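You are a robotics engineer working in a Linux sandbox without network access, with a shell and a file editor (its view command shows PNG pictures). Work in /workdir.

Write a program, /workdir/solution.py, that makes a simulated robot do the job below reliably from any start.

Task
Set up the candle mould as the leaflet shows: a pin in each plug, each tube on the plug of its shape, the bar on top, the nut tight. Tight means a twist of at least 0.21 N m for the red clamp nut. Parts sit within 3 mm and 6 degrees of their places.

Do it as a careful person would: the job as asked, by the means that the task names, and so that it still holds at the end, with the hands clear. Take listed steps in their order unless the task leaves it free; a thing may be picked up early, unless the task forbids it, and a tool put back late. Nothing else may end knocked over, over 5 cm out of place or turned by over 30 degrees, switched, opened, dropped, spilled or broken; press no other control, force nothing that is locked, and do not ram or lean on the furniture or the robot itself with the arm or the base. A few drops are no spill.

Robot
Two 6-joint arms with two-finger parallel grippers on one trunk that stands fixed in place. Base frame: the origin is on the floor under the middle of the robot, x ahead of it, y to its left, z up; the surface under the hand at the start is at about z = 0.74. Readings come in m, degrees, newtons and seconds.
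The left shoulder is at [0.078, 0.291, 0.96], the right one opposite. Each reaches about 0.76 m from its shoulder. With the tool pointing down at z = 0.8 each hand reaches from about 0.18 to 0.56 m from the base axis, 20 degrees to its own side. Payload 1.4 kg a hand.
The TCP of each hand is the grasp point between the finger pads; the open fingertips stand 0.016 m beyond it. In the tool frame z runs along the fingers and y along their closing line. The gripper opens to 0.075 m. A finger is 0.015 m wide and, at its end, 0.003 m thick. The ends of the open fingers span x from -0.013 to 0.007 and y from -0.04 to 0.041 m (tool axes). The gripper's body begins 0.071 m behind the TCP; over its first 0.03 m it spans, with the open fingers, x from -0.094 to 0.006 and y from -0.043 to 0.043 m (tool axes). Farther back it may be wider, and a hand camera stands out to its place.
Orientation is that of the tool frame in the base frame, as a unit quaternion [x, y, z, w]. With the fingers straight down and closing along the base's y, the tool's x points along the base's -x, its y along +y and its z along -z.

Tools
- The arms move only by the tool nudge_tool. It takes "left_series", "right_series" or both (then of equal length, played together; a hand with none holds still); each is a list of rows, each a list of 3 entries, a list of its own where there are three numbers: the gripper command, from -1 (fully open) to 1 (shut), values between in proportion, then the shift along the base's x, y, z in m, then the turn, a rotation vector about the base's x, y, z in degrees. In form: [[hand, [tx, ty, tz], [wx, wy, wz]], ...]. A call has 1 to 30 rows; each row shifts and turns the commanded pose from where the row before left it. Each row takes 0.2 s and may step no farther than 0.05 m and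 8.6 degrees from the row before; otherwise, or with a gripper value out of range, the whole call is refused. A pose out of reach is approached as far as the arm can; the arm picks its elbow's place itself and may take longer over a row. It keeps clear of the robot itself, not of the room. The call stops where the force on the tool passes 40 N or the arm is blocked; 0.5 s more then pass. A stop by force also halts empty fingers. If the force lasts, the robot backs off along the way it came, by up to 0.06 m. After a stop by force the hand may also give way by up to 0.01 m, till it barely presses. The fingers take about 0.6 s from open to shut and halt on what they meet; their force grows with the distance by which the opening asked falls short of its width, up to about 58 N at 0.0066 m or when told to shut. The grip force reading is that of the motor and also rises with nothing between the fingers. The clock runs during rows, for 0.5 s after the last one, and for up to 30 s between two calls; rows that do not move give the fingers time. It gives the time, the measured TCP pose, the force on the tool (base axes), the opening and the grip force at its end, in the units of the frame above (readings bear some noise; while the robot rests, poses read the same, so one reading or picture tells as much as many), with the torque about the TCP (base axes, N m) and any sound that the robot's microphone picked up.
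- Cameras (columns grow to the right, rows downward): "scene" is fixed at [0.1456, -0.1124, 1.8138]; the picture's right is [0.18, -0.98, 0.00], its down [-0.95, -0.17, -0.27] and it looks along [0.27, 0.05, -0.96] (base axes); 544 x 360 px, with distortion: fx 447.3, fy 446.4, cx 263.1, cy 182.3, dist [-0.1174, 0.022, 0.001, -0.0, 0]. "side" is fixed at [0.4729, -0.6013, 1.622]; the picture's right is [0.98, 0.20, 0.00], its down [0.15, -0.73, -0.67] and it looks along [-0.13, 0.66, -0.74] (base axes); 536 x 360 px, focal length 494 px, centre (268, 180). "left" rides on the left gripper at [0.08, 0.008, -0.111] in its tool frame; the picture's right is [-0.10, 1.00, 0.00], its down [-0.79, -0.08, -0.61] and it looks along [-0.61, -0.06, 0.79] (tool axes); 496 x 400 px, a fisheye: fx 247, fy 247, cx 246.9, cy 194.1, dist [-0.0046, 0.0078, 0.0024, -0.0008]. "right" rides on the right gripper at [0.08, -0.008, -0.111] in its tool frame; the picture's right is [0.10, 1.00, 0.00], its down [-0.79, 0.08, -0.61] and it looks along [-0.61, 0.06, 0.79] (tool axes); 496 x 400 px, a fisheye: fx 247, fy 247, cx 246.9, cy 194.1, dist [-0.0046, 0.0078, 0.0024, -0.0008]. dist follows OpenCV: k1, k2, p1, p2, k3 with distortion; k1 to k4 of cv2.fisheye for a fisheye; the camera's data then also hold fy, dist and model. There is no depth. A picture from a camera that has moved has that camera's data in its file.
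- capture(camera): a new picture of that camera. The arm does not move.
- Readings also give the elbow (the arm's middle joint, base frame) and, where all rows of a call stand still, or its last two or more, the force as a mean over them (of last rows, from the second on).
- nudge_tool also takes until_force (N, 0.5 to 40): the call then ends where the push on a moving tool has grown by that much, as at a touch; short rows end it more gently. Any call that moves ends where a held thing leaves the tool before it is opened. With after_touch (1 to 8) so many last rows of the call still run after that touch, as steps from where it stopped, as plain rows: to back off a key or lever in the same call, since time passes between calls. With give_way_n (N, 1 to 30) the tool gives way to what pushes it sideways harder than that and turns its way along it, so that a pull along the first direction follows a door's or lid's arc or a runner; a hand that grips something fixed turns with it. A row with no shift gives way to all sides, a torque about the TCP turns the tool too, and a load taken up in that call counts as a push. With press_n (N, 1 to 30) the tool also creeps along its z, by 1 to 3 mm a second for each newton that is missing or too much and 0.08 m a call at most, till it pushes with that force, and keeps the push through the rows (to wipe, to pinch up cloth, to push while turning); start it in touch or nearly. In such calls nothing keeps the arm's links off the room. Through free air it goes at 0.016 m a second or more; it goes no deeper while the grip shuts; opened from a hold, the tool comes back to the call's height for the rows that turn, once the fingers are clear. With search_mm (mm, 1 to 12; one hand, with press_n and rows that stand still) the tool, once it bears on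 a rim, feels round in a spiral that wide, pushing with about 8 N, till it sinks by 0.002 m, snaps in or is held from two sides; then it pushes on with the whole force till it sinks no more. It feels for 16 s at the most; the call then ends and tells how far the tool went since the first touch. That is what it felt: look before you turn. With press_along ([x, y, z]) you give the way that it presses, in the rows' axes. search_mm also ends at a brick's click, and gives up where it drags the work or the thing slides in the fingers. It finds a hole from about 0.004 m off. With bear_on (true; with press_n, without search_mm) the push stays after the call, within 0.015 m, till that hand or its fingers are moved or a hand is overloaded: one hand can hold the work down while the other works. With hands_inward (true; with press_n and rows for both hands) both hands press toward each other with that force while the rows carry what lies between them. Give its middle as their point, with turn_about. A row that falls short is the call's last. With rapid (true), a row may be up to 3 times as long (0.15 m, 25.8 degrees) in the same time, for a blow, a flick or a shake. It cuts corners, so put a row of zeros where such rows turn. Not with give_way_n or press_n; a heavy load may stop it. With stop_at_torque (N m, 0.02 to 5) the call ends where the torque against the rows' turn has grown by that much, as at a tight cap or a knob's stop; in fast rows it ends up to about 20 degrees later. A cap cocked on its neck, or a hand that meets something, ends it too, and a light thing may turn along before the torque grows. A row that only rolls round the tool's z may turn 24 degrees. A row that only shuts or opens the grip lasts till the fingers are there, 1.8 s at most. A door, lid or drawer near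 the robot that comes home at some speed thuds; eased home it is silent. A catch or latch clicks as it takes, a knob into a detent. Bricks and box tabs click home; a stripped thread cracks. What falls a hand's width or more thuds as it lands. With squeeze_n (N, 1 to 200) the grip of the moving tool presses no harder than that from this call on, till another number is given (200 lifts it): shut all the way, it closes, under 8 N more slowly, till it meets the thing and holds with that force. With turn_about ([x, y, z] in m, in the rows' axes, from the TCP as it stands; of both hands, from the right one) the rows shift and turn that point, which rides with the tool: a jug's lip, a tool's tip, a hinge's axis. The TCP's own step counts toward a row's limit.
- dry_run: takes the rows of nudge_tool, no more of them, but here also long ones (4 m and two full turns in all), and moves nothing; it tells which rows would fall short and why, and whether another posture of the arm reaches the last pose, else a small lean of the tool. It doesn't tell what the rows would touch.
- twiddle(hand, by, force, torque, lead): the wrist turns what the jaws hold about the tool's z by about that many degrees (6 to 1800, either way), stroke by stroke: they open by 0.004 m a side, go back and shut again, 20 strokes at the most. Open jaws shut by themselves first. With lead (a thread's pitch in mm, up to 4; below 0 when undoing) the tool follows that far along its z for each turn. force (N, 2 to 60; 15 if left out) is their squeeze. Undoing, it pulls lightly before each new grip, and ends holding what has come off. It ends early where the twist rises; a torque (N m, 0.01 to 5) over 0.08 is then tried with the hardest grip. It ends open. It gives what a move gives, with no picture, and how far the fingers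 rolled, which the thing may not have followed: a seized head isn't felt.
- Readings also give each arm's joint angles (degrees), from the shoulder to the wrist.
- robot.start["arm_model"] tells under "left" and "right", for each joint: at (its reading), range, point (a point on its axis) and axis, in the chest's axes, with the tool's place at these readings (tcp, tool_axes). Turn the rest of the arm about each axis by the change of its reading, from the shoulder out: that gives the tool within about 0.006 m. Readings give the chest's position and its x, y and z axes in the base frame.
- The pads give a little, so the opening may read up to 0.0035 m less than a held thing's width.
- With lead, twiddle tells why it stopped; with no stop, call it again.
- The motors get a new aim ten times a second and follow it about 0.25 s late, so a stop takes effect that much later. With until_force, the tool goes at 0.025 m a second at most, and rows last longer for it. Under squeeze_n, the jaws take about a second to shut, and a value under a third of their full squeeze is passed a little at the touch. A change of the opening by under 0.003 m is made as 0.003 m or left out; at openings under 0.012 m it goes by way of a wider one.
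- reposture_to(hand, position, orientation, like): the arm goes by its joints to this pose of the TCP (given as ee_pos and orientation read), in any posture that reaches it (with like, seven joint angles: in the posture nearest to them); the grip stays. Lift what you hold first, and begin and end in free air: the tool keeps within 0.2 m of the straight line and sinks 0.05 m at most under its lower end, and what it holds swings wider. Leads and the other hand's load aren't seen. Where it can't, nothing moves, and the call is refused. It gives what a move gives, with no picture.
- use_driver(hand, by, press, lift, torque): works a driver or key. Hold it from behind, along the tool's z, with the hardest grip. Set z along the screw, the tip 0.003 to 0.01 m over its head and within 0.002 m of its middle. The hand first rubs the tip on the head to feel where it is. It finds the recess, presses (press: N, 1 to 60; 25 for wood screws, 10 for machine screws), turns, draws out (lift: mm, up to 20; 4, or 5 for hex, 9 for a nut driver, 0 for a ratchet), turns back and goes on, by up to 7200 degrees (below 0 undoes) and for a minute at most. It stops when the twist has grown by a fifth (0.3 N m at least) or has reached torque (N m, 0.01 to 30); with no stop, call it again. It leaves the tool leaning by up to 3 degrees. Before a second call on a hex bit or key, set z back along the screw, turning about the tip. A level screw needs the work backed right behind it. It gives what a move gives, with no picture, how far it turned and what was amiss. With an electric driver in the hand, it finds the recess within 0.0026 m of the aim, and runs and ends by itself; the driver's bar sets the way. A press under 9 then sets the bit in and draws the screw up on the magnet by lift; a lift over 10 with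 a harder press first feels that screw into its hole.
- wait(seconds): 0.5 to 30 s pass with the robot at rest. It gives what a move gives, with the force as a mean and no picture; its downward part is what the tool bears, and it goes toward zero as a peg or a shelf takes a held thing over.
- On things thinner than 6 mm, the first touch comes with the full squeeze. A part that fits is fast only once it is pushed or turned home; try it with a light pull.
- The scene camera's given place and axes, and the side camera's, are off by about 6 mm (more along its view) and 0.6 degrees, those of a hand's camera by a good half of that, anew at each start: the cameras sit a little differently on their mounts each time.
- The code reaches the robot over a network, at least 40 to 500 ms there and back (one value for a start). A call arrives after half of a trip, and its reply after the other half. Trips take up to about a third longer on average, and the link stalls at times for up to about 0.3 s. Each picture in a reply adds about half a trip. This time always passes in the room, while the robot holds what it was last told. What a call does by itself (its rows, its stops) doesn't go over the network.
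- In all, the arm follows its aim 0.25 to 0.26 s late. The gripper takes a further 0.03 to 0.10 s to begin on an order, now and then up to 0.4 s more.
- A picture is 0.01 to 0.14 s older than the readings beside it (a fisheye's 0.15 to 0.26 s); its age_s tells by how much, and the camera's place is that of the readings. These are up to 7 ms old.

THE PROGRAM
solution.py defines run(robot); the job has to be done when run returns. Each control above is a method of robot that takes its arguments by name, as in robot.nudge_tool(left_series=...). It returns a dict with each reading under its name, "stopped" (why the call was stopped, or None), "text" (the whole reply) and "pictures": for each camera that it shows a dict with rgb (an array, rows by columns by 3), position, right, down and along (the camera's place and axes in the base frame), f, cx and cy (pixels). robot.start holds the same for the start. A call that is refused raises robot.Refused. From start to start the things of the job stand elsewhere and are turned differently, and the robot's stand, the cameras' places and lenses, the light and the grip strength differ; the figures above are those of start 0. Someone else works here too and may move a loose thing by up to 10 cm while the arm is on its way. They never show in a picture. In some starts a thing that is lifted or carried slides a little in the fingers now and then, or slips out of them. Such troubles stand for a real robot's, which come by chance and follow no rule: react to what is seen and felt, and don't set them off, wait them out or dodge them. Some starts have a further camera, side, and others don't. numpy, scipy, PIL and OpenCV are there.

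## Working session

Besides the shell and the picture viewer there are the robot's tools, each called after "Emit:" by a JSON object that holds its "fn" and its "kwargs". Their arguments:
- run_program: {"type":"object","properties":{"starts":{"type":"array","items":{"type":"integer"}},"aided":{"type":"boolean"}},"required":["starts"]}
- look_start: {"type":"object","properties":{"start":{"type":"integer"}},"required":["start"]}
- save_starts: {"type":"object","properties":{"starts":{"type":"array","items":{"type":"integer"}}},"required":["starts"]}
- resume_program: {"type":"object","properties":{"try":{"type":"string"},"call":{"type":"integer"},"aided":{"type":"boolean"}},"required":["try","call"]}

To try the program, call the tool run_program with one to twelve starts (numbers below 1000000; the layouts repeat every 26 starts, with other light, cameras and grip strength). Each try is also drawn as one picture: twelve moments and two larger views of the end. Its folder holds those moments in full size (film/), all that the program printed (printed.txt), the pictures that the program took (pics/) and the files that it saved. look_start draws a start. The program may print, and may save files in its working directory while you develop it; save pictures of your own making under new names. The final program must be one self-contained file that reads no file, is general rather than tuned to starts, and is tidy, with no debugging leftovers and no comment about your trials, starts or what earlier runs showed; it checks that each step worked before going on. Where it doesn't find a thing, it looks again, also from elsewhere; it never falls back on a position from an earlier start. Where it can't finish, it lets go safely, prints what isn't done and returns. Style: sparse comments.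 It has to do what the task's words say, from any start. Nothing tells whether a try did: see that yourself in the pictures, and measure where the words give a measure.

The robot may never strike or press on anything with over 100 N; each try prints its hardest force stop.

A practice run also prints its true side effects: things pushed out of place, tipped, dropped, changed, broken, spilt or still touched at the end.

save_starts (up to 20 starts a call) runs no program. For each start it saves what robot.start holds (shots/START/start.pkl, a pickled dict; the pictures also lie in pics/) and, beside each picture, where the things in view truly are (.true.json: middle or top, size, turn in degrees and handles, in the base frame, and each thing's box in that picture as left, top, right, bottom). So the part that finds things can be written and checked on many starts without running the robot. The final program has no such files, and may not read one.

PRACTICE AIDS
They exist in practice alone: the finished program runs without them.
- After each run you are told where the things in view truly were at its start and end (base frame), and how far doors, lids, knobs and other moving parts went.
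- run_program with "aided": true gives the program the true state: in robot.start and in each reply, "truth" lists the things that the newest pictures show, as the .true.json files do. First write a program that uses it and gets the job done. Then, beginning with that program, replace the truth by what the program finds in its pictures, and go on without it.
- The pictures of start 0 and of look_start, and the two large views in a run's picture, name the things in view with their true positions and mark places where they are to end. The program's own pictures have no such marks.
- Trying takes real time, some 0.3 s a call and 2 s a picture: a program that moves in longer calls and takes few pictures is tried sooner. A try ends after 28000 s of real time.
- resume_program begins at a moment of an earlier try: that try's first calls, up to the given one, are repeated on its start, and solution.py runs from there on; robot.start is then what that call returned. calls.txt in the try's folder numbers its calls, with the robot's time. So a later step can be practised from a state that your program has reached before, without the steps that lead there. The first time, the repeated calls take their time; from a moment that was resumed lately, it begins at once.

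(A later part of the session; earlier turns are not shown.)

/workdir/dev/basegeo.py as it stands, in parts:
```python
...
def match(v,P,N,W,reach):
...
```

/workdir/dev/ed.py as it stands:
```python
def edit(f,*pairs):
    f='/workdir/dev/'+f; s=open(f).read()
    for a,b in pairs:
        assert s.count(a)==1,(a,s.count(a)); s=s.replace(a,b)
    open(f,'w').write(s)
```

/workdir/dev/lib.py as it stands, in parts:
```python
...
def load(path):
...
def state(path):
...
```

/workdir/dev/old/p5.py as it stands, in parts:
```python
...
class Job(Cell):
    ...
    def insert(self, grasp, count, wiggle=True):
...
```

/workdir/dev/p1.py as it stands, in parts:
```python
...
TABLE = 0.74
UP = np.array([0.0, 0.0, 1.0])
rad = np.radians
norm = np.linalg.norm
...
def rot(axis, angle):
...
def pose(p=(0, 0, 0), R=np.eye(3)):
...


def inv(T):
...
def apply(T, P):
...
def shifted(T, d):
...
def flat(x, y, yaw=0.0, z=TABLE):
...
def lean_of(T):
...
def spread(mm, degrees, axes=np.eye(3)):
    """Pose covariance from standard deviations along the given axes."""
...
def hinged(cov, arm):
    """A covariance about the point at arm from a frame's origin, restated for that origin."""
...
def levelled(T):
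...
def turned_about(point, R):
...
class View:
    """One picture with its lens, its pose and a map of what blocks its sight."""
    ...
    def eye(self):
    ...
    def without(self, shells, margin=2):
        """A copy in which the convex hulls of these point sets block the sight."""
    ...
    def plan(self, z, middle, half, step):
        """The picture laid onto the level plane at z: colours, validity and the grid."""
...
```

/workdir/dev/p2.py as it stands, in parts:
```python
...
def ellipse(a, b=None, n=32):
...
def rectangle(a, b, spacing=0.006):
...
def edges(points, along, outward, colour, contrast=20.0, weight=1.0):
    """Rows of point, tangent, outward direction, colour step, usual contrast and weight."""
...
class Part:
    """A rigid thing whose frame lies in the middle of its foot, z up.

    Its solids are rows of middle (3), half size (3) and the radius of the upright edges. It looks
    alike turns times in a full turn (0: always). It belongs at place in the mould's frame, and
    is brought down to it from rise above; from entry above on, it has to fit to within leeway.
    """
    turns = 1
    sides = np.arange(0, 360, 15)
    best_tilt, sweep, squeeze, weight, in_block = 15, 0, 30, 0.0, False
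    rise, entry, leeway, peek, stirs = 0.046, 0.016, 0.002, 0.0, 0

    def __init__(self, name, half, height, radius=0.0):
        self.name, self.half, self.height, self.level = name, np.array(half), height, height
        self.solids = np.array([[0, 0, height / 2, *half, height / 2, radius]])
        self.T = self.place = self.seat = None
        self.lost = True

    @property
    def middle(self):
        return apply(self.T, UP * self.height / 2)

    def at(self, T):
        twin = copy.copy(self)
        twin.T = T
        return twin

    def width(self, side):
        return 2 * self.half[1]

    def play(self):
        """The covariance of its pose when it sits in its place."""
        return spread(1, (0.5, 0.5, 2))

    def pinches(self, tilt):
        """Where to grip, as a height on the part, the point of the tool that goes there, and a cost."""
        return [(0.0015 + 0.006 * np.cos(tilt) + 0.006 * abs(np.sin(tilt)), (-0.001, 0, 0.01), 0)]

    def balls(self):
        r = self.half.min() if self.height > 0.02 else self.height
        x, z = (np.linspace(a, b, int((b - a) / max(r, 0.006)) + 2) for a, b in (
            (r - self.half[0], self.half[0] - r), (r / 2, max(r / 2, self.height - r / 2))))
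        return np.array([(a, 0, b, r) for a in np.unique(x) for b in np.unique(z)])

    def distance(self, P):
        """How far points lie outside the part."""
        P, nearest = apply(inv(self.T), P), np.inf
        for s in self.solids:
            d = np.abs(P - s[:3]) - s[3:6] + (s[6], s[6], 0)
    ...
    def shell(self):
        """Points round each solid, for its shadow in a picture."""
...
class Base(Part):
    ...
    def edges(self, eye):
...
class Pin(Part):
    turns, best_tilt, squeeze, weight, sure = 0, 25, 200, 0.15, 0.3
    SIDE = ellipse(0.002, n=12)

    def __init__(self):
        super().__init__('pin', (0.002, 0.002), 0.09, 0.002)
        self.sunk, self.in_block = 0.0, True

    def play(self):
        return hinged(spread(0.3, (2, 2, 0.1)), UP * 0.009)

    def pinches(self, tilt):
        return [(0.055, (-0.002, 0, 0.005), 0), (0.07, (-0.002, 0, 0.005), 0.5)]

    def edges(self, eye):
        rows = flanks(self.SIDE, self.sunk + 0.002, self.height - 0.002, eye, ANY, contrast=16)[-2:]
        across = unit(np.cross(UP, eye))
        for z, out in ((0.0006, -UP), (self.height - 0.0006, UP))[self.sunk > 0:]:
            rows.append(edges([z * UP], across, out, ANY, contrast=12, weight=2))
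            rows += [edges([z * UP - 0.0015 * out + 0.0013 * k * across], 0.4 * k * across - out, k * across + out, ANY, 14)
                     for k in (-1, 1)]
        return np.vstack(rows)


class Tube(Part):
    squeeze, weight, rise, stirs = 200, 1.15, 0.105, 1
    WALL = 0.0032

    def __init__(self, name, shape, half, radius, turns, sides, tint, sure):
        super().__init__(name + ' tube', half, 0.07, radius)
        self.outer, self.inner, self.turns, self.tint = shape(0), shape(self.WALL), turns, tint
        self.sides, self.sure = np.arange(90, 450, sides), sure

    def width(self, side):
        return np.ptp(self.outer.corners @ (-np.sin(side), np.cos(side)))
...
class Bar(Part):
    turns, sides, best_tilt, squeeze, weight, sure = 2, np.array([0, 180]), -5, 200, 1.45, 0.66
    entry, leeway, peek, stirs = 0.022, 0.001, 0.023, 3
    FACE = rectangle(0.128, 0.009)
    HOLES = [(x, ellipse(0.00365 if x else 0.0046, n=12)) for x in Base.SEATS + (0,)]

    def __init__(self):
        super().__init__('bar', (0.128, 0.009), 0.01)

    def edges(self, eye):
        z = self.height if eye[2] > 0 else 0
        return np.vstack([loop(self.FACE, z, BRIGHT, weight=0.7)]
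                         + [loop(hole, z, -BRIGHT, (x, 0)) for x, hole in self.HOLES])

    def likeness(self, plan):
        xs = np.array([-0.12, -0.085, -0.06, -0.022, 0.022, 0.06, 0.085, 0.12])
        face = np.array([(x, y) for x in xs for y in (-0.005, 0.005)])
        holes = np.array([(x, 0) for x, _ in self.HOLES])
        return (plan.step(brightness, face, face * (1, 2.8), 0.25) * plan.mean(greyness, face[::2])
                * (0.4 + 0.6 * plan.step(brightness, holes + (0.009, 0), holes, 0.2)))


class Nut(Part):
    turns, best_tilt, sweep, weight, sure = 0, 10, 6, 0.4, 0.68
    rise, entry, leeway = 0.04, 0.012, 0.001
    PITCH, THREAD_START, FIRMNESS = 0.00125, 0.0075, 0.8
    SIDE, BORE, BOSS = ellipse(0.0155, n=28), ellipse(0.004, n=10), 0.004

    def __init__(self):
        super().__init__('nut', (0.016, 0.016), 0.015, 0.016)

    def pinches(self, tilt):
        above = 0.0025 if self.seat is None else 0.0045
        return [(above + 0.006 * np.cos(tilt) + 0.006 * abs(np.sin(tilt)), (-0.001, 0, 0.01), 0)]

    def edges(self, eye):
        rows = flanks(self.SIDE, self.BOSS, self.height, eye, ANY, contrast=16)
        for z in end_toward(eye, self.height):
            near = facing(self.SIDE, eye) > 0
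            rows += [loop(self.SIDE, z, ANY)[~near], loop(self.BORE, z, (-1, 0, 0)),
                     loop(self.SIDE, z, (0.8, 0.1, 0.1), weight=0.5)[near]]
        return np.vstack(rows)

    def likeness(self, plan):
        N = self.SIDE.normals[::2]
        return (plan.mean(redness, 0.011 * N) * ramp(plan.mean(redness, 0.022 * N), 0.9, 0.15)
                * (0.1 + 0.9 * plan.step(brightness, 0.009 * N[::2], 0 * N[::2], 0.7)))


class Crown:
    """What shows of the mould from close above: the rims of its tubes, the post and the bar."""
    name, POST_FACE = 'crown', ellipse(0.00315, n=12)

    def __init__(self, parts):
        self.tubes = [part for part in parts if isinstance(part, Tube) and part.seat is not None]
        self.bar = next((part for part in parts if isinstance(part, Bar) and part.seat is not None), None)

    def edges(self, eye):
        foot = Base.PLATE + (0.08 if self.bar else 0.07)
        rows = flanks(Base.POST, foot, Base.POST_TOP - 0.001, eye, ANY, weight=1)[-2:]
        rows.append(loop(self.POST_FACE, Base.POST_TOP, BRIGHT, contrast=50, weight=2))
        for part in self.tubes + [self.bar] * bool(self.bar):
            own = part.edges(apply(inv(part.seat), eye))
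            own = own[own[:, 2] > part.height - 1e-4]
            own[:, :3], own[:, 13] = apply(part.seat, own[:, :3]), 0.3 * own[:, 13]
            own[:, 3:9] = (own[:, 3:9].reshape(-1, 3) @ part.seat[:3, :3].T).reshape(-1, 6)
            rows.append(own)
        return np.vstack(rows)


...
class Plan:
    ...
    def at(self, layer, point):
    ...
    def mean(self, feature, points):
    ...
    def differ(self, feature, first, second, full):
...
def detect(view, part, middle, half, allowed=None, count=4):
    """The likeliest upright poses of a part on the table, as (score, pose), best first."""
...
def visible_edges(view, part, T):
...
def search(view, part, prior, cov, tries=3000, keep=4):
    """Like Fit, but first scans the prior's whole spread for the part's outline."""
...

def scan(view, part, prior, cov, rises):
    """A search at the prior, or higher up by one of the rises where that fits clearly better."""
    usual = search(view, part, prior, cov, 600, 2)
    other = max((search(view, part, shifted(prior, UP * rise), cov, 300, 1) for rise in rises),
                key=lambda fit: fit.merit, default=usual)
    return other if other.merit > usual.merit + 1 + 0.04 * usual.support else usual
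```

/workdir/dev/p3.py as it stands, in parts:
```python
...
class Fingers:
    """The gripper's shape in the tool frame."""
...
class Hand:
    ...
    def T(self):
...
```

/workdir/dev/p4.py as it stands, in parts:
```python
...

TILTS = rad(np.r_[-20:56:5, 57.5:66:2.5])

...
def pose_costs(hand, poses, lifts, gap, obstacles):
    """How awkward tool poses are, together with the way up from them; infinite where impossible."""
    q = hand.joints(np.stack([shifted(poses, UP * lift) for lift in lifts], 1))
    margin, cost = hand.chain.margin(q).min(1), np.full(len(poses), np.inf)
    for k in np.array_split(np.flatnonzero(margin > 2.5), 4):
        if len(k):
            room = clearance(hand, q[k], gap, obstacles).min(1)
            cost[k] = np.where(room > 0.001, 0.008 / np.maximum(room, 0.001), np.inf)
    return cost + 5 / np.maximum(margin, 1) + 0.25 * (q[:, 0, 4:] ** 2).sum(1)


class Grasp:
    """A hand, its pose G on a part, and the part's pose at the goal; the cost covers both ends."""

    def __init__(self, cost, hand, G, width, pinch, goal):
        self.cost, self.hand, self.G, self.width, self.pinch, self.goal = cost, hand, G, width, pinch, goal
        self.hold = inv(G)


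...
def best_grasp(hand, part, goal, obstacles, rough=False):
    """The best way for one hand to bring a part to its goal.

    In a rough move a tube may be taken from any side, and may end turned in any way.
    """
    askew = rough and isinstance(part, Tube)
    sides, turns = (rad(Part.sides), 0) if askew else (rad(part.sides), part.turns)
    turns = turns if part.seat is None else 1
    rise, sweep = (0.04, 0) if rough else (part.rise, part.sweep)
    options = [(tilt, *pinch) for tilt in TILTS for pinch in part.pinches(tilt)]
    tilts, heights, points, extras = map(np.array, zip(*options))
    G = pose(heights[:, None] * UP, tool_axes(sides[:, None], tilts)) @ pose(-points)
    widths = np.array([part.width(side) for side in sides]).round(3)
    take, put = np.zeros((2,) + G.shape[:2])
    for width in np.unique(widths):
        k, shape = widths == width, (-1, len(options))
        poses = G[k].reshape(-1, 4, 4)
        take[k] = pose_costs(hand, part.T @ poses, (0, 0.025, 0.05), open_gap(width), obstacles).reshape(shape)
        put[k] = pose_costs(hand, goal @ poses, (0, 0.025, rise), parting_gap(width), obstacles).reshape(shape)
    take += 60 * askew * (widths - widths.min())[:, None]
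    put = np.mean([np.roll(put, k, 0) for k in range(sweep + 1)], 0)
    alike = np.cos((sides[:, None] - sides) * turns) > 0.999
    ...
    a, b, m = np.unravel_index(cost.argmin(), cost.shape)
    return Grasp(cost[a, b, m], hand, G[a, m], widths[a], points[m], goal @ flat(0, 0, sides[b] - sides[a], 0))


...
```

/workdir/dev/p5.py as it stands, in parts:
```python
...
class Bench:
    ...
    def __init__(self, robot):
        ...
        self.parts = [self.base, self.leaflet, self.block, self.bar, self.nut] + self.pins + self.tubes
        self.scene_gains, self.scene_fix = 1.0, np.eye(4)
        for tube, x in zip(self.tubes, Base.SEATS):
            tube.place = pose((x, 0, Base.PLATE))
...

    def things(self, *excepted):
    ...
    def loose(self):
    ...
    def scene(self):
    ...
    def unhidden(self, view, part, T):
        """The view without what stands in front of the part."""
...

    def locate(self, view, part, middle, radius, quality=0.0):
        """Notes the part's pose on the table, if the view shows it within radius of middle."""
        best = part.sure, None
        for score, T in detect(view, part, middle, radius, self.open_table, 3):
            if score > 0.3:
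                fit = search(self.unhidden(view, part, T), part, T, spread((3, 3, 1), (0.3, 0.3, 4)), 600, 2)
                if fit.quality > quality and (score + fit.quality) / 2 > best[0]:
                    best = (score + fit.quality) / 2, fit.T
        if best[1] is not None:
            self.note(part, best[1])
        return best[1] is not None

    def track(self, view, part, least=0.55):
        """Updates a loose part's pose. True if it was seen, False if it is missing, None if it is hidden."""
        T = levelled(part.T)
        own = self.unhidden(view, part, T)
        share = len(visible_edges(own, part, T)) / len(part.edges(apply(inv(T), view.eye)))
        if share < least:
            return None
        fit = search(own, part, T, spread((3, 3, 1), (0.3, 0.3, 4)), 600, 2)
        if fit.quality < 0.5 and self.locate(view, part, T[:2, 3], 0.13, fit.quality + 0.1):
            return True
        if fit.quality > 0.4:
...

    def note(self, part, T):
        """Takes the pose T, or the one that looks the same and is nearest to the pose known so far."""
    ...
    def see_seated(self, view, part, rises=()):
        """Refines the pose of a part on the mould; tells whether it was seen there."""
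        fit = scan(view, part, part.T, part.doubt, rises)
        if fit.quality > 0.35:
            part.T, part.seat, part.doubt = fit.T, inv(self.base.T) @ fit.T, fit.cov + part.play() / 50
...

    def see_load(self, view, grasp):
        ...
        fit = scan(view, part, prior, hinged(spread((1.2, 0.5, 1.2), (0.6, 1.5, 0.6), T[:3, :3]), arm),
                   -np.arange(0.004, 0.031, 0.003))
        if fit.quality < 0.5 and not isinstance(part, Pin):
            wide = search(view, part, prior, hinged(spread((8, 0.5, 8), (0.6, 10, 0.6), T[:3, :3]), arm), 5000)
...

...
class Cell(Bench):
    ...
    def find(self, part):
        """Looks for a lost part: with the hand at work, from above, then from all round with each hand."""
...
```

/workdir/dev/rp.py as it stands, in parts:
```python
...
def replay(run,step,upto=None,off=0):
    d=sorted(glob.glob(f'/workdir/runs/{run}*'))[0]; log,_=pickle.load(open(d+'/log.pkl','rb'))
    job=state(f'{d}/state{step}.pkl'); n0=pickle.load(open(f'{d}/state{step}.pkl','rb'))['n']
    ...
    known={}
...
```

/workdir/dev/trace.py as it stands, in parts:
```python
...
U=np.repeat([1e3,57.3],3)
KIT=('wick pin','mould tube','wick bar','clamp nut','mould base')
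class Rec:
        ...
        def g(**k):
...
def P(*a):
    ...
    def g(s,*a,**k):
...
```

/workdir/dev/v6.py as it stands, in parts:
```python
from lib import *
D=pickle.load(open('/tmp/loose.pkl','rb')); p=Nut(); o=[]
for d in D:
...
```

```bash
cd /workdir/dev; cp p*.py old/ 2>/dev/null; cat > v7.py <<'E'
from lib import *
D=[d for d in pickle.load(open('/tmp/loose.pkl','rb')) if d['name']=='bar']
p=Bar(); cov=spread((3,3,1),(.3,.3,4)); print(len(D))
out=[]
for d in D[::2]:
    v=View.__new__(View); v.__dict__=dict(d['v']); v.image=v.image.astype(np.float32); v.blocked=v.blocked.astype(np.float32)
    share=len(visible_edges(v,p,d['T']))/len(p.edges(apply(inv(d['T']),v.eye)))
    if share<.15: continue
    f=search(v,p,d['T'],cov,600,2)
    o=[search(v,p,f.T@pose((s,0,0)),cov,300,1) for s in np.arange(-.104,.105,.008) if abs(s)>.015]
    o=[g for g in o if abs((inv(f.T)@g.T)[0,3])>.01]
    a=max(o,key=lambda g:g.merit); b=max(o,key=lambda g:g.support)
    out.append((f.quality,f.merit,f.support,a.quality,a.merit,b.support,share,d['dist']*1e3))
out=np.array(out); np.set_printoptions(precision=2); print(len(out)); print(out[np.argsort(out[:,1]-out[:,4])][:14]); print(np.percentile(out,[50,100],0))
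E
time python3 v7.py
```

```text
50
25
[[  0.56  13.08  65.11   0.53   7.28  48.14   0.94  13.51]
 [  0.63  21.88  76.72   0.55  10.14  54.8    1.   114.25]
 [  0.61  19.5   74.34   0.51   6.54  53.85   1.   119.14]
 [  0.76  30.07  74.09   0.67  11.73  53.35   0.8   64.57]
 [  0.83  38.62  85.37   0.64  18.56  62.56   0.84  12.49]
 [  0.89  38.82  79.06   0.65  18.48  59.75   0.72  91.45]
 [  0.83  37.99  83.86   0.62  17.43  62.54   0.83  12.72]
 [  0.82  36.82  82.68   0.61  15.8   59.65   0.84  12.23]
 [  0.85  39.63  85.53   0.62  18.02  64.47   0.83  13.15]
 [  0.84  35.16  76.78   0.6   13.49  53.1    0.74  34.59]
 [  0.86  38.28  80.42   0.6   13.54  54.05   0.76  32.5 ]
 [  0.82  36.41  81.45   0.63  11.08  61.31   0.82  61.8 ]
 [  0.81  35.81  83.98   0.59   9.68  61.88   0.84  15.85]
 [  0.82  37.17  82.16   0.62  10.83  62.37   0.82  61.54]]
[[  0.83  38.28  83.98   0.61  11.53  62.08   0.83  61.25]
 [  0.89  45.76  95.43   0.67  18.56  67.84   1.   119.14]]
real	0m15.598s
user	0m15.422s
sys	0m0.324s
```

```bash
cd /workdir/dev; cat > d2.py <<'E'
"""dataset of scene views after each drop"""
from lib import *
import re
def drops():
    for s in (0,1,2,5,7,9,11,13):
        d=f'/workdir/runs/025_start{s}'; log,_=pickle.load(open(d+'/log.pkl','rb')); step=0
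        for l in open(d+'/trace.txt'):
            m=re.search(r'==== step (\d+)',l)
            if m: step=int(m.group(1))
            m=re.match(r'\[(\d+) .*! dropped (\w+)',l)
            if m and os.path.exists(f'{d}/state{step+1}.pkl'):
                c=int(m.group(1)); job=state(f'{d}/state{step+1}.pkl'); r=log[c][2]; p=dict(r['pictures']['scene']); p['rgb']=cv2.imdecode(p['rgb'],1)
                class Rb:
                    def capture(s,camera): return dict(pictures={camera:p})
                job.robot=Rb(); part=[x for x in job.parts if x.name.startswith(m.group(2)) and x.T is None][0]
                t=[t for t in r['truth'] if m.group(2) in t['name'] and 'block' not in t['name'] and (m.group(2)!='pin' or t['tilt']>5)]
                if t: yield s,c,job,part,job.scene(),t[0],log
if __name__=='__main__':
    for s,c,job,part,v,t,log in drops():
        if t['tilt']>5: print(s,c,part.name,t)
E
python3 d2.py | cut -c1-260 | head -8
```

```text
0 103 square tube {'name': 'square mould tube', 'centre': [0.331, 0.385, 0.761], 'size': [0.042, 0.042, 0.07], 'yaw': 42.0, 'tilt': 90, 'foot_top_z': [0.74, 0.782]}
0 138 round tube {'name': 'round mould tube', 'centre': [0.58, 0.283, 0.763], 'size': [0.046, 0.046, 0.07], 'yaw': 40.0, 'tilt': 90, 'foot_top_z': [0.731, 0.796]}
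0 155 hexagonal tube {'name': 'hexagonal mould tube', 'centre': [0.571, 0.224, 0.764], 'size': [0.043, 0.05, 0.07], 'yaw': 86.0, 'tilt': 90, 'foot_top_z': [0.737, 0.791]}
1 102 square tube {'name': 'square mould tube', 'centre': [0.53, 0.137, 0.761], 'size': [0.042, 0.042, 0.07], 'yaw': -117.0, 'tilt': 90, 'foot_top_z': [0.74, 0.782]}
2 127 oval tube {'name': 'oval mould tube', 'centre': [0.587, 0.24, 0.758], 'size': [0.036, 0.053, 0.07], 'yaw': 96.0, 'tilt': 90, 'foot_top_z': [0.74, 0.776]}
2 162 hexagonal tube {'name': 'hexagonal mould tube', 'centre': [0.586, 0.155, 0.777], 'size': [0.043, 0.05, 0.07], 'yaw': 1.0, 'tilt': 122, 'foot_top_z': [0.74, 0.814]}
2 188 bar {'name': 'wick bar', 'centre': [0.389, 0.082, 0.752], 'size': [0.256, 0.018, 0.01], 'yaw': 163.0, 'tilt': 7, 'foot_top_z': [0.732, 0.773]}
2 226 pin {'name': 'wick pin', 'centre': [0.619, -0.036, 0.742], 'size': [0.004, 0.004, 0.09], 'yaw': -166.0, 'tilt': 90, 'foot_top_z': [0.739, 0.744]}
```

```bash
cd /workdir/dev; cat > d3.py <<'E'
from d2 import *
def resting(self, middle, R, floor=TABLE):
    T = pose(middle, R) @ pose(-UP * self.height / 2)
    return shifted(T, UP * (floor - min(P[:, 2].min() for P in self.at(T).shell())))
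class Footprint:
    turns=2
    def __init__(s,part):
        s.tint=getattr(part,'tint',greyness); s.half=np.array([part.height/2,part.half[1]]); s.level=part.half[0]
        o=rectangle(*s.half,0.008); s.inner=o.points-min(0.005,s.half[1])*o.normals; s.outer=o.points+0.005*o.normals
    def likeness(s,plan):
        edge=plan.differ(brightness,s.inner,s.outer,.25)+plan.differ(warmth,s.inner,s.outer,.1)
        return plan.mean(s.tint,np.vstack([s.inner,s.inner*.4]))*edge/2
rnd=np.random.default_rng(0); ims=[]
for s,c,job,part,v,t,log in drops():
    if part.name in('bar','nut'): continue
    mid=np.array(t['centre'])[:2]+rnd.uniform(-.06,.06,2); t0=time.time()
    v=v.without([sh for x in job.things(job.base,job.leaflet,job.block) for sh in x.shell()],0)
    o=[]
    def add(kind,score,T):
        f=search(v,part,T,hinged(spread((3,3,1.5),(5,5,5)),T[:3,2]*part.height/2),400,1)
        m=apply(f.T,UP*part.height/2); o.append((f.merit,f.quality,score,kind,norm(m-t['centre'])*1e3,np.degrees(lean_of(f.T)),f.T))
    for score,T in detect(v,Footprint(part),mid,.18,job.open_table,3):
        for k in (0,-1,1): add('lie%d'%k,score,resting(part,T[:3,3],T[:3,:3]@rot(1,np.pi/2+k*rad(30))))
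    if part.name!='pin':
        for score,T in detect(v,part,mid,.18,job.open_table,2): add('up',score,T)
    o.sort(key=lambda x:-(x[1]+x[2])); f=lambda x:'%s m%.0f q%.2f s%.2f e%.0f l%.0f'%(x[3],*x[:3],*x[4:6])
    wrong=[x for x in o if x[4]>20 or abs(min(x[5],180-x[5])-min(t['tilt'],180-t['tilt']))>35]
    print(s,part.name[:3],t['tilt'],'|',f(o[0]),'|',f(o[1]),'| wrong',f(wrong[0]) if wrong else '','%.1fs'%(time.time()-t0))
E
python3 d3.py
```

```text
0 squ 90 | lie0 m18 q0.79 s0.72 e13 l90 | lie-1 m5 q0.56 s0.72 e21 l67 | wrong lie-1 m5 q0.56 s0.72 e21 l67 0.7s
0 ova 0 | up m28 q0.76 s0.73 e11 l1 | lie-1 m6 q0.64 s0.30 e241 l60 | wrong lie-1 m6 q0.64 s0.30 e241 l60 0.7s
0 rou 90 | lie0 m11 q0.72 s0.73 e13 l88 | lie1 m-7 q0.36 s0.73 e16 l125 | wrong lie-1 m-8 q0.34 s0.73 e22 l71 0.6s
0 hex 90 | lie0 m8 q0.62 s0.60 e10 l91 | lie1 m2 q0.50 s0.60 e19 l115 | wrong lie-1 m-1 q0.45 s0.44 e30 l61 0.6s
1 squ 90 | lie0 m15 q0.73 s0.51 e8 l89 | lie-1 m11 q0.71 s0.51 e15 l67 | wrong lie1 m3 q0.51 s0.51 e16 l128 0.7s
1 ova 0 | up m31 q0.79 s0.72 e6 l1 | lie1 m4 q0.52 s0.27 e32 l140 | wrong lie1 m4 q0.52 s0.27 e32 l140 0.8s
1 rou 0 | up m31 q0.79 s0.99 e7 l1 | lie1 m13 q0.61 s0.75 e39 l129 | wrong lie1 m13 q0.61 s0.75 e39 l129 0.6s
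2 squ 0 | lie-1 m15 q0.76 s0.85 e2 l56 | lie-1 m5 q0.76 s0.80 e11 l39 | wrong lie-1 m15 q0.76 s0.85 e2 l56 0.6s
2 ova 90 | lie0 m13 q0.67 s0.67 e6 l90 | lie-1 m5 q0.62 s0.67 e15 l66 | wrong lie-1 m-4 q0.38 s0.40 e186 l61 0.7s
2 rou 0 | up m14 q0.61 s0.97 e1 l1 | lie1 m8 q0.55 s0.66 e45 l115 | wrong lie1 m8 q0.55 s0.66 e45 l115 0.6s
2 hex 122 | lie0 m10 q0.67 s0.92 e21 l94 | lie-1 m12 q0.63 s0.92 e7 l58 | wrong lie0 m10 q0.67 s0.92 e21 l94 0.6s
2 pin 90 | lie1 m20 q0.91 s0.72 e198 l112 | lie-1 m20 q0.91 s0.72 e204 l59 | wrong lie1 m20 q0.91 s0.72 e198 l112 0.4s
5 squ 0 | lie0 m8 q0.78 s0.99 e22 l99 | lie-1 m3 q0.57 s0.99 e22 l59 | wrong lie0 m8 q0.78 s0.99 e22 l99 0.6s
5 ova 0 | up m25 q0.72 s0.73 e9 l1 | lie-1 m-7 q0.32 s0.66 e16 l66 | wrong lie-1 m-7 q0.32 s0.66 e16 l66 0.7s
5 rou 0 | up m20 q0.67 s0.98 e9 l1 | lie-1 m0 q0.48 s0.70 e110 l52 | wrong lie-1 m0 q0.48 s0.70 e110 l52 0.6s
5 hex 0 | up m23 q0.74 s0.78 e11 l1 | lie0 m3 q0.50 s0.65 e21 l105 | wrong lie0 m3 q0.50 s0.65 e21 l105 0.6s
5 pin 90 | lie1 m4 q0.55 s0.66 e212 l120 | lie1 m4 q0.54 s0.65 e204 l117 | wrong lie1 m4 q0.55 s0.66 e212 l120 0.4s
7 squ 0 | up m36 q0.85 s0.78 e8 l1 | lie0 m6 q0.64 s0.19 e27 l92 | wrong lie0 m6 q0.64 s0.19 e27 l92 0.6s
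7 ova 90 | lie0 m2 q0.53 s0.67 e5 l90 | lie1 m-5 q0.38 s0.67 e16 l105 | wrong lie-1 m-22 q0.22 s0.67 e15 l51 0.7s
7 rou 0 | up m29 q0.78 s0.99 e9 l1 | lie1 m8 q0.59 s0.60 e11 l151 | wrong lie-1 m3 q0.51 s0.54 e27 l40 0.6s
7 hex 90 | lie0 m17 q0.83 s0.92 e9 l89 | lie-1 m14 q0.76 s0.92 e18 l72 | wrong lie0 m1 q0.48 s0.50 e29 l92 0.6s
7 pin 24 | lie0 m12 q0.73 s0.73 e63 l89 | lie0 m10 q0.69 s0.75 e87 l90 | wrong lie0 m12 q0.73 s0.73 e63 l89 0.4s
9 squ 0 | up m37 q0.83 s0.76 e7 l1 | lie0 m-8 q0.39 s0.76 e15 l105 | wrong lie0 m-8 q0.39 s0.76 e15 l105 0.6s
9 ova 90 | lie0 m5 q0.56 s0.89 e10 l90 | lie-1 m2 q0.51 s0.89 e18 l69 | wrong lie0 m-5 q0.33 s0.48 e35 l91 0.8s
9 rou 58 | lie-1 m0 q0.51 s0.56 e171 l65 | lie0 m-0 q0.45 s0.56 e171 l89 | wrong lie-1 m0 q0.51 s0.56 e171 l65 0.6s
9 hex 0 | up m20 q0.70 s0.85 e7 l1 | lie1 m-4 q0.42 s0.60 e8 l133 | wrong lie1 m-4 q0.42 s0.60 e8 l133 0.6s
11 squ 0 | up m31 q0.77 s0.65 e14 l2 | lie-1 m12 q0.63 s0.39 e34 l33 | wrong lie-1 m12 q0.63 s0.39 e34 l33 0.7s
11 ova 90 | lie0 m12 q0.74 s0.84 e6 l83 | lie-1 m5 q0.55 s0.84 e16 l67 | wrong lie0 m-2 q0.38 s0.47 e36 l91 0.8s
11 rou 90 | lie0 m7 q0.65 s0.65 e3 l89 | lie0 m4 q0.54 s0.59 e120 l87 | wrong lie0 m4 q0.54 s0.59 e120 l87 0.6s
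11 hex 0 | up m27 q0.80 s0.92 e14 l1 | lie0 m6 q0.61 s0.36 e19 l87 | wrong lie0 m6 q0.61 s0.36 e19 l87 0.6s
11 pin 90 | lie0 m5 q0.57 s0.72 e255 l93 | lie0 m5 q0.57 s0.70 e241 l90 | wrong lie0 m5 q0.57 s0.72 e255 l93 0.4s
13 squ 90 | lie0 m15 q0.99 s0.58 e7 l89 | lie-1 m6 q0.56 s0.58 e15 l63 | wrong lie1 m3 q0.50 s0.58 e17 l139 0.6s
13 ova 0 | up m29 q0.79 s0.56 e6 l0 | lie0 m-2 q0.41 s0.27 e161 l87 | wrong lie0 m-2 q0.41 s0.27 e161 l87 0.8s
13 rou 0 | up m29 q0.78 s0.99 e3 l8 | lie1 m9 q0.59 s0.69 e19 l143 | wrong lie1 m9 q0.59 s0.69 e19 l143 0.6s
13 hex 0 | up m23 q0.74 s0.91 e6 l1 | up m24 q0.75 s0.19 e81 l7 | wrong up m24 q0.75 s0.19 e81 l7 0.6s
13 pin 90 | lie0 m5 q0.56 s0.73 e108 l90 | lie0 m3 q0.52 s0.74 e123 l90 | wrong lie0 m5 q0.56 s0.73 e108 l90 0.4s
```

```bash
cd /workdir/dev; cat > /tmp/e.py <<'E'
import sys; sys.path.insert(0,'/workdir/dev')
from ed import edit
edit('p2.py',
('''    is brought down to it from rise above; from entry above on, it has to fit to within leeway.
    """
    turns = 1
    sides = np.arange(0, 360, 15)
    best_tilt, sweep, squeeze, weight, in_block = 15, 0, 30, 0.0, False
    rise, entry, leeway, peek, stirs = 0.046, 0.016, 0.002, 0.0, 0
''','''    is brought down to it from rise above; from entry above on, it has to fit to within leeway.
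    After a fall it may have toppled, and may be propped up on something by an angle like prop.
    """
    turns, sides, aliases = 1, np.arange(0, 360, 15), ()
    best_tilt, sweep, squeeze, weight = 15, 0, 200, 0.0
    rise, entry, leeway, skew, peek, stirs = 0.046, 0.016, 0.002, np.pi, 0.0, 0
    in_block, fallen, topples, prop = False, False, False, rad(8)
'''),
('''    def at(self, T):
        twin = copy.copy(self)
        twin.T = T
        return twin
''','''    @property
    def top(self):
        return max(P[:, 2].max() for P in self.shell())

    def at(self, T):
        twin = copy.copy(self)
        twin.T = T
        return twin

    def flipped(self):
        return self.at(self.T @ turned_about(UP * self.height / 2, rot(0, np.pi)))

    def resting(self, middle, R, floor=TABLE):
        """The pose with these axes in which it rests on a floor, with its middle over a point."""
        T = pose(middle, R) @ pose(-UP * self.height / 2)
        return shifted(T, UP * (floor - min(P[:, 2].min() for P in self.at(T).shell())))

    def blur(self, T):
        """The covariance of a rough pose T of the loose part."""
        if self.fallen:
            return hinged(spread((3, 3, 1.5), 5), T[:3, 2] * self.height / 2)
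        return spread((3, 3, 1), (0.3, 0.3, 4))
'''),
('''    turns, best_tilt, squeeze, weight, sure = 0, 25, 200, 0.15, 0.3
    SIDE = ellipse(0.002, n=12)
''','''    turns, best_tilt, weight, sure, topples, prop = 0, 25, 0.15, 0.6, True, rad(15)
    SIDE, tint = ellipse(0.002, n=12), staticmethod(greyness)
'''),
('''        return [(0.055, (-0.002, 0, 0.005), 0), (0.07, (-0.002, 0, 0.005), 0.5)]
''','''        tips = [(-0.002, 0, 0.0135), (0.001, 0, 0.0135), (0.0035, 0, 0.014)] * self.fallen
        return [(height, point, cost + 300 * (point[2] - 0.005))
                for height, cost in ((0.055, 0), (0.07, 0.5)) for point in [(-0.002, 0, 0.005)] + tips]
'''),
('    squeeze, weight, rise, stirs = 200, 1.15, 0.105, 1\n','    weight, rise, stirs, topples, prop = 1.15, 0.105, 1, True, rad(30)\n'),
('''    turns, sides, best_tilt, squeeze, weight, sure = 2, np.array([0, 180]), -5, 200, 1.45, 0.66
    entry, leeway, peek, stirs = 0.022, 0.001, 0.023, 3
''','''    turns, sides, best_tilt, weight, sure = 2, np.array([0, 180]), -5, 1.45, 0.66
    entry, leeway, skew, peek, stirs = 0.022, 0.001, rad(0.7), 0.023, 3
    aliases = np.outer(np.arange(-0.104, 0.105, 0.008), (1, 0, 0))  # slid along, it still looks much the same
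'''),
('''    turns, best_tilt, sweep, weight, sure = 0, 10, 6, 0.4, 0.68
''','''    turns, best_tilt, sweep, squeeze, weight, sure = 0, 10, 6, 30, 0.4, 0.68
'''),
('''class Crown:
''','''class Footprint:
    """What a toppled tube or pin covers in a plan view."""
    turns = 2

    def __init__(self, part):
        self.tint, self.level, self.half = part.tint, part.half[0], np.array([part.height / 2, part.half[1]])
        side = rectangle(*self.half, 0.008)
        self.inner = side.points - min(0.005, self.half[1]) * side.normals
        self.outer, self.sides = side.points + 0.005 * side.normals, side.normals[:, 1]

    def likeness(self, plan):
        steps = [plan.differ(brightness, self.inner[k], self.outer[k], 0.25)
                 + plan.differ(warmth, self.inner[k], self.outer[k], 0.1) for k in (self.sides >= 0, self.sides <= 0)]
        return plan.mean(self.tint, np.vstack([self.inner, 0.4 * self.inner])) * np.minimum(*steps) / 2


class Crown:
'''),
('''def scan(view, part, prior, cov, rises):
    """A search at the prior, or higher up by one of the rises where that fits clearly better."""
    usual = search(view, part, prior, cov, 600, 2)
    other = max((search(view, part, shifted(prior, UP * rise), cov, 300, 1) for rise in rises),
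''','''def scan(view, part, prior, cov, shifts):
    """A search at the prior, or at one of the shifts from it where that fits clearly better."""
    usual = search(view, part, prior, cov, 600, 2)
    other = max((search(view, part, shifted(prior, shift), cov, 300, 1) for shift in shifts),
'''))
edit('p4.py',
('TILTS = rad(np.r_[-20:56:5, 57.5:66:2.5])','TILTS = rad(np.r_[-50:56:5, 57.5:66:2.5])'),
('''    for k in np.array_split(np.flatnonzero(margin > 2.5), 4):
''','''    tips = apply(poses, [(x, y, Fingers.TIP) for x in (-0.003, Fingers.FACE) for y in (-gap / 2, gap / 2)])
    for k in np.array_split(np.flatnonzero((margin > 2.5) & (tips[..., 2].min(1) > TABLE - 0.0015)), 4):
'''),
('''    """A hand, its pose G on a part, and the part's pose at the goal; the cost covers both ends."""

    def __init__(self, cost, hand, G, width, pinch, goal):
        self.cost, self.hand, self.G, self.width, self.pinch, self.goal = cost, hand, G, width, pinch, goal
        self.hold = inv(G)
''','''    """A hand, its pose G on a part, and the part's poses at origin and goal; the cost covers both ends."""

    def __init__(self, cost, hand, G, width, pinch, origin, goal):
        self.cost, self.hand, self.G, self.width, self.pinch = cost, hand, G, width, pinch
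        self.origin, self.goal, self.hold = origin, goal, inv(G)
'''),
('''    In a rough move a tube may be taken from any side, and may end turned in any way.
    """
    askew = rough and isinstance(part, Tube)
    sides, turns = (rad(Part.sides), 0) if askew else (rad(part.sides), part.turns)
    turns = turns if part.seat is None else 1
''','''    In a rough move a tube may be taken from any side, and may end up standing turned in any way.
    """
    askew = rough and isinstance(part, Tube)
    sides, turns = rad(Part.sides if askew else part.sides), 0 if askew and lean_of(goal) < 0.1 else part.turns
    turns = turns if part.seat is None else 1
'''),
('for tilt in TILTS for pinch in part.pinches(tilt)]','for tilt in TILTS for pinch in part.pinches(tilt) if part.fallen or tilt > rad(-21)]'),
('''    return Grasp(cost[a, b, m], hand, G[a, m], widths[a], points[m], goal @ flat(0, 0, sides[b] - sides[a], 0))
''','''    return Grasp(cost[a, b, m], hand, G[a, m], widths[a], points[m], part.T, goal @ flat(0, 0, sides[b] - sides[a], 0))
'''))
edit('p5.py',
('''    def locate(self, view, part, middle, radius, quality=0.0):
        """Notes the part's pose on the table, if the view shows it within radius of middle."""
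        best = part.sure, None
        for score, T in detect(view, part, middle, radius, self.open_table, 3):
            if score > 0.3:
                fit = search(self.unhidden(view, part, T), part, T, spread((3, 3, 1), (0.3, 0.3, 4)), 600, 2)
                if fit.quality > quality and (score + fit.quality) / 2 > best[0]:
                    best = (score + fit.quality) / 2, fit.T
        if best[1] is not None:
            self.note(part, best[1])
        return best[1] is not None
''','''    def guesses(self, view, part, middle, radius):
        """Scores and rough poses of a part on the table; after a fall also toppled, propped up or on the mould."""
        if part not in self.pins:
            yield from detect(view, part, middle, radius, self.open_table, 3)
        if not part.fallen:
            return
        others = view.without(shell for thing in self.things(part, self.base, self.leaflet) for shell in thing.shell())
        for score, T in detect(others, Footprint(part) if part.topples else part, middle, radius, self.open_table, 3):
            for lean in part.topples * np.pi / 2 + part.prop * np.array([0, -1, 1]):
                yield score, part.resting(T[:3, 3], T[:3, :3] @ rot(1, lean))
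        for T in self.ends:
            if norm(T[:2, 3] - middle) < radius:
                yield from ((0.5, shifted(T, UP * rise)) for rise in (0, part.entry))
                for way in rad(np.arange(0, 360, 60)):
                    yield 0.5, part.resting(T[:3, 3], rot(2, way) @ rot(1, 0.6 * part.prop) @ rot(2, -way) @ T[:3, :3], T[2, 3])

    def locate(self, view, part, middle, radius, quality=0.0):
        """Notes the part's pose, if the view shows it within radius of middle."""
        found = []
        for score, T in self.guesses(view, part, middle, radius):
            if score > 0.3:
                fit = search(self.unhidden(view, part, T), part, T, part.blur(T), 600, 2)
                if fit.quality > quality and (score + fit.quality) / 2 > part.sure:
                    found.append((score + fit.quality + part.fallen * fit.merit / 30, fit.T))
        if found:
            self.note(part, max(found, key=lambda option: option[0])[1])
        return bool(found)
'''),
('''        T = levelled(part.T)
        own = self.unhidden(view, part, T)
''','''        T = part.T if part.fallen else levelled(part.T)
        own = self.unhidden(view, part, T)
'''),
('''        fit = search(own, part, T, spread((3, 3, 1), (0.3, 0.3, 4)), 600, 2)
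        if fit.quality < 0.5 and''','''        fit = scan(own, part, T, part.blur(T), [T[:3, :3] @ shift for shift in part.aliases])
        if fit.quality < 0.5 + 0.1 * part.fallen and'''),
('''        fit = scan(view, part, part.T, part.doubt, rises)
''','''        fit = scan(view, part, part.T, part.doubt, np.outer(rises, UP))
'''),
('''                   -np.arange(0.004, 0.031, 0.003))
''','''                   np.outer(np.arange(0.004, 0.031, 0.003), -UP))
'''),
('''        self.scene_gains, self.scene_fix = 1.0, np.eye(4)
''','''        self.scene_gains, self.scene_fix, self.ends = 1.0, np.eye(4), ()
'''))
E
python3 /tmp/e.py; cat > d4.py <<'E'
"""locate on fallen parts: scene views, and hand views"""
from d2 import *
rnd=np.random.default_rng(0)
def probe(job,part,v,t,mid,radius,off):
    part.fallen=True; part.T=None; o=[]
    for score,T in job.guesses(v,part,mid,radius):
        if score>.3:
            f=search(job.unhidden(v,part,T),part,T,part.blur(T),600,2)
            m=apply(f.T,UP*part.height/2); l=np.degrees(lean_of(f.T)); e=norm(m-t['centre']-off)*1e3
            ok=e<15 and abs(min(l,180-l)-min(t['tilt'],180-t['tilt']))<20
            o.append((score+f.quality+f.merit/30,score,f.quality,f.merit,e,l,ok))
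    o.sort(reverse=True); g=lambda x:'r%.2f s%.2f q%.2f m%.0f e%.0f l%.0f'%x[:6]
    a=[x for x in o if x[6]]; b=[x for x in o if not x[6]]
    return ('ok ' if o and o[0][6] else 'BAD')+' %-38s | %s'%(g(a[0]) if a else '',g(b[0]) if b else '')
for s,c,job,part,v,t,log in drops():
    if sys.argv[2:] and not any(a in part.name for a in sys.argv[2:]): continue
    if part.name in ('nut','bar') and t['tilt']<3: continue
    b=[x for x in log[c][2]['truth'] if 'mould base' in x['name']][0]; off=np.r_[job.base.T[:2,3]-b['centre'][:2],0]
    k=['round','square','oval','hexagonal'].index(part.name.split()[0]) if 'tube' in part.name else None
    job.ends=[job.base.T@pose((Base.SEATS[k],0,Base.PLATE))] if k is not None else []
    mid=np.array(t['centre'])[:2]+rnd.uniform(-.06,.06,2)
    if sys.argv[1]=='scene': print(s,part.name[:3],t['tilt'],probe(job,part,v,t,mid,.42,off))
    elif t['tilt']>5:
        # close looks at the end
        d=f'/workdir/runs/025_start{s}'
        if not os.path.exists(d+'/state10.pkl'): continue
        from rp import replay
        L={int(l[1:].split()[0]):eval(l[l.find('{'):]) for l in open(d+'/trace.txt') if '] look {' in l}
        for cc,j2,h,hv,known in replay(f'025_start{s}/' [:-1]+('' if s!=1 else ''),10):
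            if cc in L and L[cc]['name']==t['name']:
                p2=[x for x in j2.parts if x.name==part.name and x.T is None][0]; j2.ends=job.ends
                print(s,cc,part.name[:3],t['tilt'],probe(j2,p2,hv,L[cc],np.array(L[cc]['centre'][:2])+.01,.13,off)); p2.T=None
E
python3 d4.py scene
```

```text
Traceback (most recent call last):
  File "/workdir/dev/d4.py", line 18, in <module>
    b=[x for x in log[c][2]['truth'] if 'mould base' in x['name']][0]; off=np.r_[job.base.T[:2,3]-b['centre'][:2],0]
      ~~~~~~~~~~~~~~~~~~~~~~~~~~~~~~~~~~~~~~~~~~~~~~~~~~~~~~~~~~~~^^^
IndexError: list index out of range
```

```bash
cd /workdir/dev; sed -i "s|sorted(glob.glob(f'/workdir/runs/{run}\*'))\[0\]|sorted(glob.glob(f'/workdir/runs/{run}*'),key=len)[0]|" rp.py show.py; python3 d4.py hand
```

```text
Traceback (most recent call last):
  File "/workdir/dev/d4.py", line 18, in <module>
    b=[x for x in log[c][2]['truth'] if 'mould base' in x['name']][0]; off=np.r_[job.base.T[:2,3]-b['centre'][:2],0]
      ~~~~~~~~~~~~~~~~~~~~~~~~~~~~~~~~~~~~~~~~~~~~~~~~~~~~~~~~~~~~^^^
IndexError: list index out of range
```

```bash
cd /workdir/dev; sed -i "s|b=\[x for x in log\[c\]\[2\]\['truth'\] if|b=[x for _,_,r in log for x in r.get('truth',[]) if|" d4.py; python3 d4.py scene > /tmp/o1 2>&1 & python3 d4.py hand > /tmp/o2 2>&1; wait; cat /tmp/o1; echo; cat /tmp/o2
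```

```text
0 squ 90 ok  r2.08 s0.69 q0.79 m18 e3 l90           | r1.33 s0.69 q0.53 m3 e15 l66
0 ova 0 ok  r2.41 s0.73 q0.76 m28 e1 l1            | r0.86 s0.50 q0.43 m-2 e96 l22
0 rou 90 ok  r1.50 s0.73 q0.61 m5 e11 l90           | r1.02 s0.51 q0.49 m1 e209 l80
0 hex 90 ok  r1.49 s0.58 q0.62 m9 e5 l90            | r1.31 s0.58 q0.59 m4 e17 l117
1 squ 90 ok  r1.70 s0.46 q0.73 m15 e1 l89           | r1.53 s0.46 q0.72 m11 e13 l67
1 ova 0 ok  r2.54 s0.72 q0.79 m31 e1 l1            | r0.70 s0.40 q0.38 m-2 e22 l91
1 rou 0 ok  r2.82 s0.99 q0.79 m31 e2 l1            | r1.78 s0.76 q0.60 m13 e32 l130
2 squ 0 ok  r2.00 s0.60 q0.68 m22 e1 l1            | r1.98 s0.78 q0.81 m12 e3 l59
2 ova 90 ok  r1.77 s0.66 q0.67 m13 e3 l90           | r1.47 s0.66 q0.65 m5 e15 l65
2 rou 0 ok  r2.06 s0.98 q0.61 m14 e2 l1            | r1.38 s0.61 q0.54 m7 e43 l113
2 hex 122 BAD r1.59 s0.90 q0.55 m4 e5 l59            | r1.83 s0.90 q0.65 m9 e19 l95
2 bar 7 ok  r3.65 s1.00 q0.89 m53 e7 l5            | r1.86 s0.67 q0.60 m17 e45 l4
2 pin 90 BAD                                        | r1.57 s0.66 q0.64 m8 e378 l84
5 squ 0 ok  r1.82 s0.65 q0.66 m16 e4 l3            | r1.67 s0.98 q0.62 m2 e20 l106
5 ova 0 ok  r2.27 s0.73 q0.72 m24 e3 l1            | r0.70 s0.63 q0.32 m-7 e8 l66
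5 rou 0 ok  r2.33 s0.98 q0.67 m20 e2 l1            | r1.13 s0.65 q0.48 m-0 e110 l52
5 hex 0 ok  r2.30 s0.79 q0.74 m23 e3 l1            | r1.27 s0.60 q0.53 m4 e4 l110
5 pin 90 BAD                                        | r1.29 s0.62 q0.54 m4 e288 l74
7 squ 0 ok  r2.83 s0.79 q0.85 m36 e1 l1            | r0.98 s0.30 q0.53 m4 e25 l128
7 ova 90 ok  r1.85 s0.64 q0.83 m11 e2 l88           | r0.69 s0.64 q0.33 m-8 e18 l108
7 rou 0 ok  r2.72 s0.99 q0.78 m29 e1 l1            | r1.28 s0.54 q0.54 m6 e25 l140
7 hex 90 ok  r2.30 s0.90 q0.83 m17 e1 l89           | r1.39 s0.90 q0.47 m1 e16 l113
7 pin 24 BAD                                        | r1.37 s0.71 q0.55 m3 e415 l86
9 squ 0 ok  r2.82 s0.76 q0.83 m37 e3 l1            | r1.11 s0.73 q0.42 m-1 e8 l60
9 ova 90 ok  r2.04 s0.89 q0.71 m13 e2 l90           | r1.47 s0.89 q0.50 m2 e16 l69
9 rou 58 BAD r0.22 s0.58 q0.25 m-18 e13 l50         | r0.63 s0.55 q0.31 m-7 e34 l85
9 hex 0 ok  r2.21 s0.84 q0.70 m20 e3 l1            | r0.87 s0.59 q0.42 m-4 e3 l133
11 squ 0 ok  r2.45 s0.65 q0.77 m31 e2 l2            | r1.43 s0.37 q0.63 m13 e22 l33
11 ova 90 ok  r1.95 s0.85 q0.73 m11 e10 l85          | r1.50 s0.85 q0.53 m4 e19 l67
11 rou 90 ok  r1.54 s0.66 q0.65 m7 e12 l88           | r0.95 s0.58 q0.45 m-2 e41 l85
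11 hex 0 ok  r2.62 s0.92 q0.80 m27 e0 l1            | r1.26 s0.38 q0.64 m7 e24 l88
11 pin 90 BAD                                        | r1.41 s0.67 q0.58 m5 e264 l71
13 squ 90 ok  r2.04 s0.55 q0.99 m15 e3 l89           | r1.33 s0.55 q0.56 m6 e16 l63
13 ova 0 ok  r2.38 s0.56 q0.80 m30 e4 l2            | r0.88 s0.50 q0.43 m-2 e288 l9
13 rou 0 ok  r2.79 s0.99 q0.79 m30 e3 l2            | r2.06 s0.60 q0.71 m23 e83 l1
13 hex 0 ok  r2.59 s0.91 q0.81 m26 e7 l6            | 
13 pin 90 BAD                                        | r1.99 s0.55 q0.86 m18 e494 l77

0 218 squ 90 BAD                                        | r0.89 s0.58 q0.41 m-3 e20 l65
0 220 squ 90 BAD r0.23 s0.61 q0.23 m-18 e13 l93         | r0.58 s0.61 q0.28 m-9 e18 l56
0 214 rou 90 ok  r1.60 s0.60 q0.67 m10 e2 l89           | r0.98 s0.68 q0.39 m-3 e26 l93
0 216 rou 90 BAD                                        | r0.92 s0.79 q0.30 m-5 e45 l129
0 222 hex 90 ok  r1.61 s0.71 q0.63 m8 e2 l91            | r0.70 s0.71 q0.26 m-8 e13 l62
0 224 hex 90 ok  r1.65 s0.74 q0.62 m9 e1 l89            | r1.03 s0.74 q0.41 m-3 e11 l114
2 233 ova 90 ok  r1.87 s0.72 q0.70 m13 e3 l91           | r0.99 s0.72 q0.38 m-3 e16 l65
2 235 ova 90 ok  r1.41 s0.66 q0.54 m6 e4 l88            | r0.78 s0.73 q0.27 m-7 e17 l58
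2 237 hex 122 ok  r1.64 s0.73 q0.58 m10 e2 l57           | r0.69 s0.73 q0.27 m-10 e15 l98
2 239 hex 122 BAD r0.73 s0.75 q0.26 m-8 e13 l113         | r0.91 s0.75 q0.33 m-5 e17 l85
2 229 pin 90 ok  r1.51 s0.66 q0.62 m7 e3 l94            | r1.27 s0.57 q0.56 m4 e41 l87
5 220 pin 90 BAD r1.41 s0.62 q0.59 m6 e4 l86            | r1.78 s0.62 q0.75 m12 e134 l95
7 235 ova 90 ok  r1.52 s0.66 q0.57 m9 e4 l88            | r0.77 s0.66 q0.32 m-6 e18 l133
7 237 hex 90 BAD r0.90 s0.75 q0.37 m-7 e6 l85           | r1.14 s0.58 q0.52 m1 e22 l122
7 239 hex 90 BAD r0.52 s0.52 q0.34 m-10 e5 l82          | r0.71 s0.67 q0.25 m-6 e16 l90
7 230 pin 24 BAD                                        | r1.32 s0.51 q0.61 m6 e131 l104
7 232 pin 24 BAD                                        | r1.74 s0.82 q0.65 m8 e123 l75
9 220 ova 90 ok  r2.04 s0.76 q0.87 m13 e1 l90           | r0.85 s0.76 q0.33 m-7 e20 l108
9 222 ova 90 ok  r1.62 s0.78 q0.59 m8 e2 l88            | r0.96 s0.70 q0.38 m-3 e16 l120
9 218 rou 58 BAD r0.56 s0.68 q0.23 m-10 e14 l111        | r0.69 s0.50 q0.25 m-2 e120 l13
11 226 ova 90 ok  r1.55 s0.75 q0.57 m7 e1 l88            | r0.84 s0.75 q0.31 m-7 e15 l121
11 228 ova 90 BAD r0.40 s0.41 q0.34 m-10 e3 l86          | r0.73 s0.87 q0.24 m-11 e30 l121
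11 222 rou 90 BAD                                        | r1.26 s0.64 q0.56 m2 e81 l88
11 224 rou 90 BAD                                        | r0.66 s0.71 q0.26 m-9 e53 l62
11 218 pin 90 BAD r1.57 s0.67 q0.65 m8 e14 l100          | r1.75 s0.56 q0.76 m13 e162 l82
11 220 pin 90 BAD r1.33 s0.68 q0.53 m4 e3 l89            | r1.85 s0.69 q0.80 m11 e153 l82
13 229 squ 90 BAD r0.86 s0.61 q0.40 m-4 e15 l96          | r0.94 s0.61 q0.42 m-2 e17 l114
13 231 squ 90 ok  r1.40 s0.54 q0.59 m8 e1 l89            | r0.68 s0.43 q0.40 m-4 e25 l124
13 224 pin 90 BAD r1.74 s0.61 q0.73 m12 e5 l85           | r1.78 s0.61 q0.76 m12 e14 l67
13 226 pin 90 ok  r1.55 s0.65 q0.63 m8 e4 l92            | r1.47 s0.57 q0.64 m8 e61 l86
```

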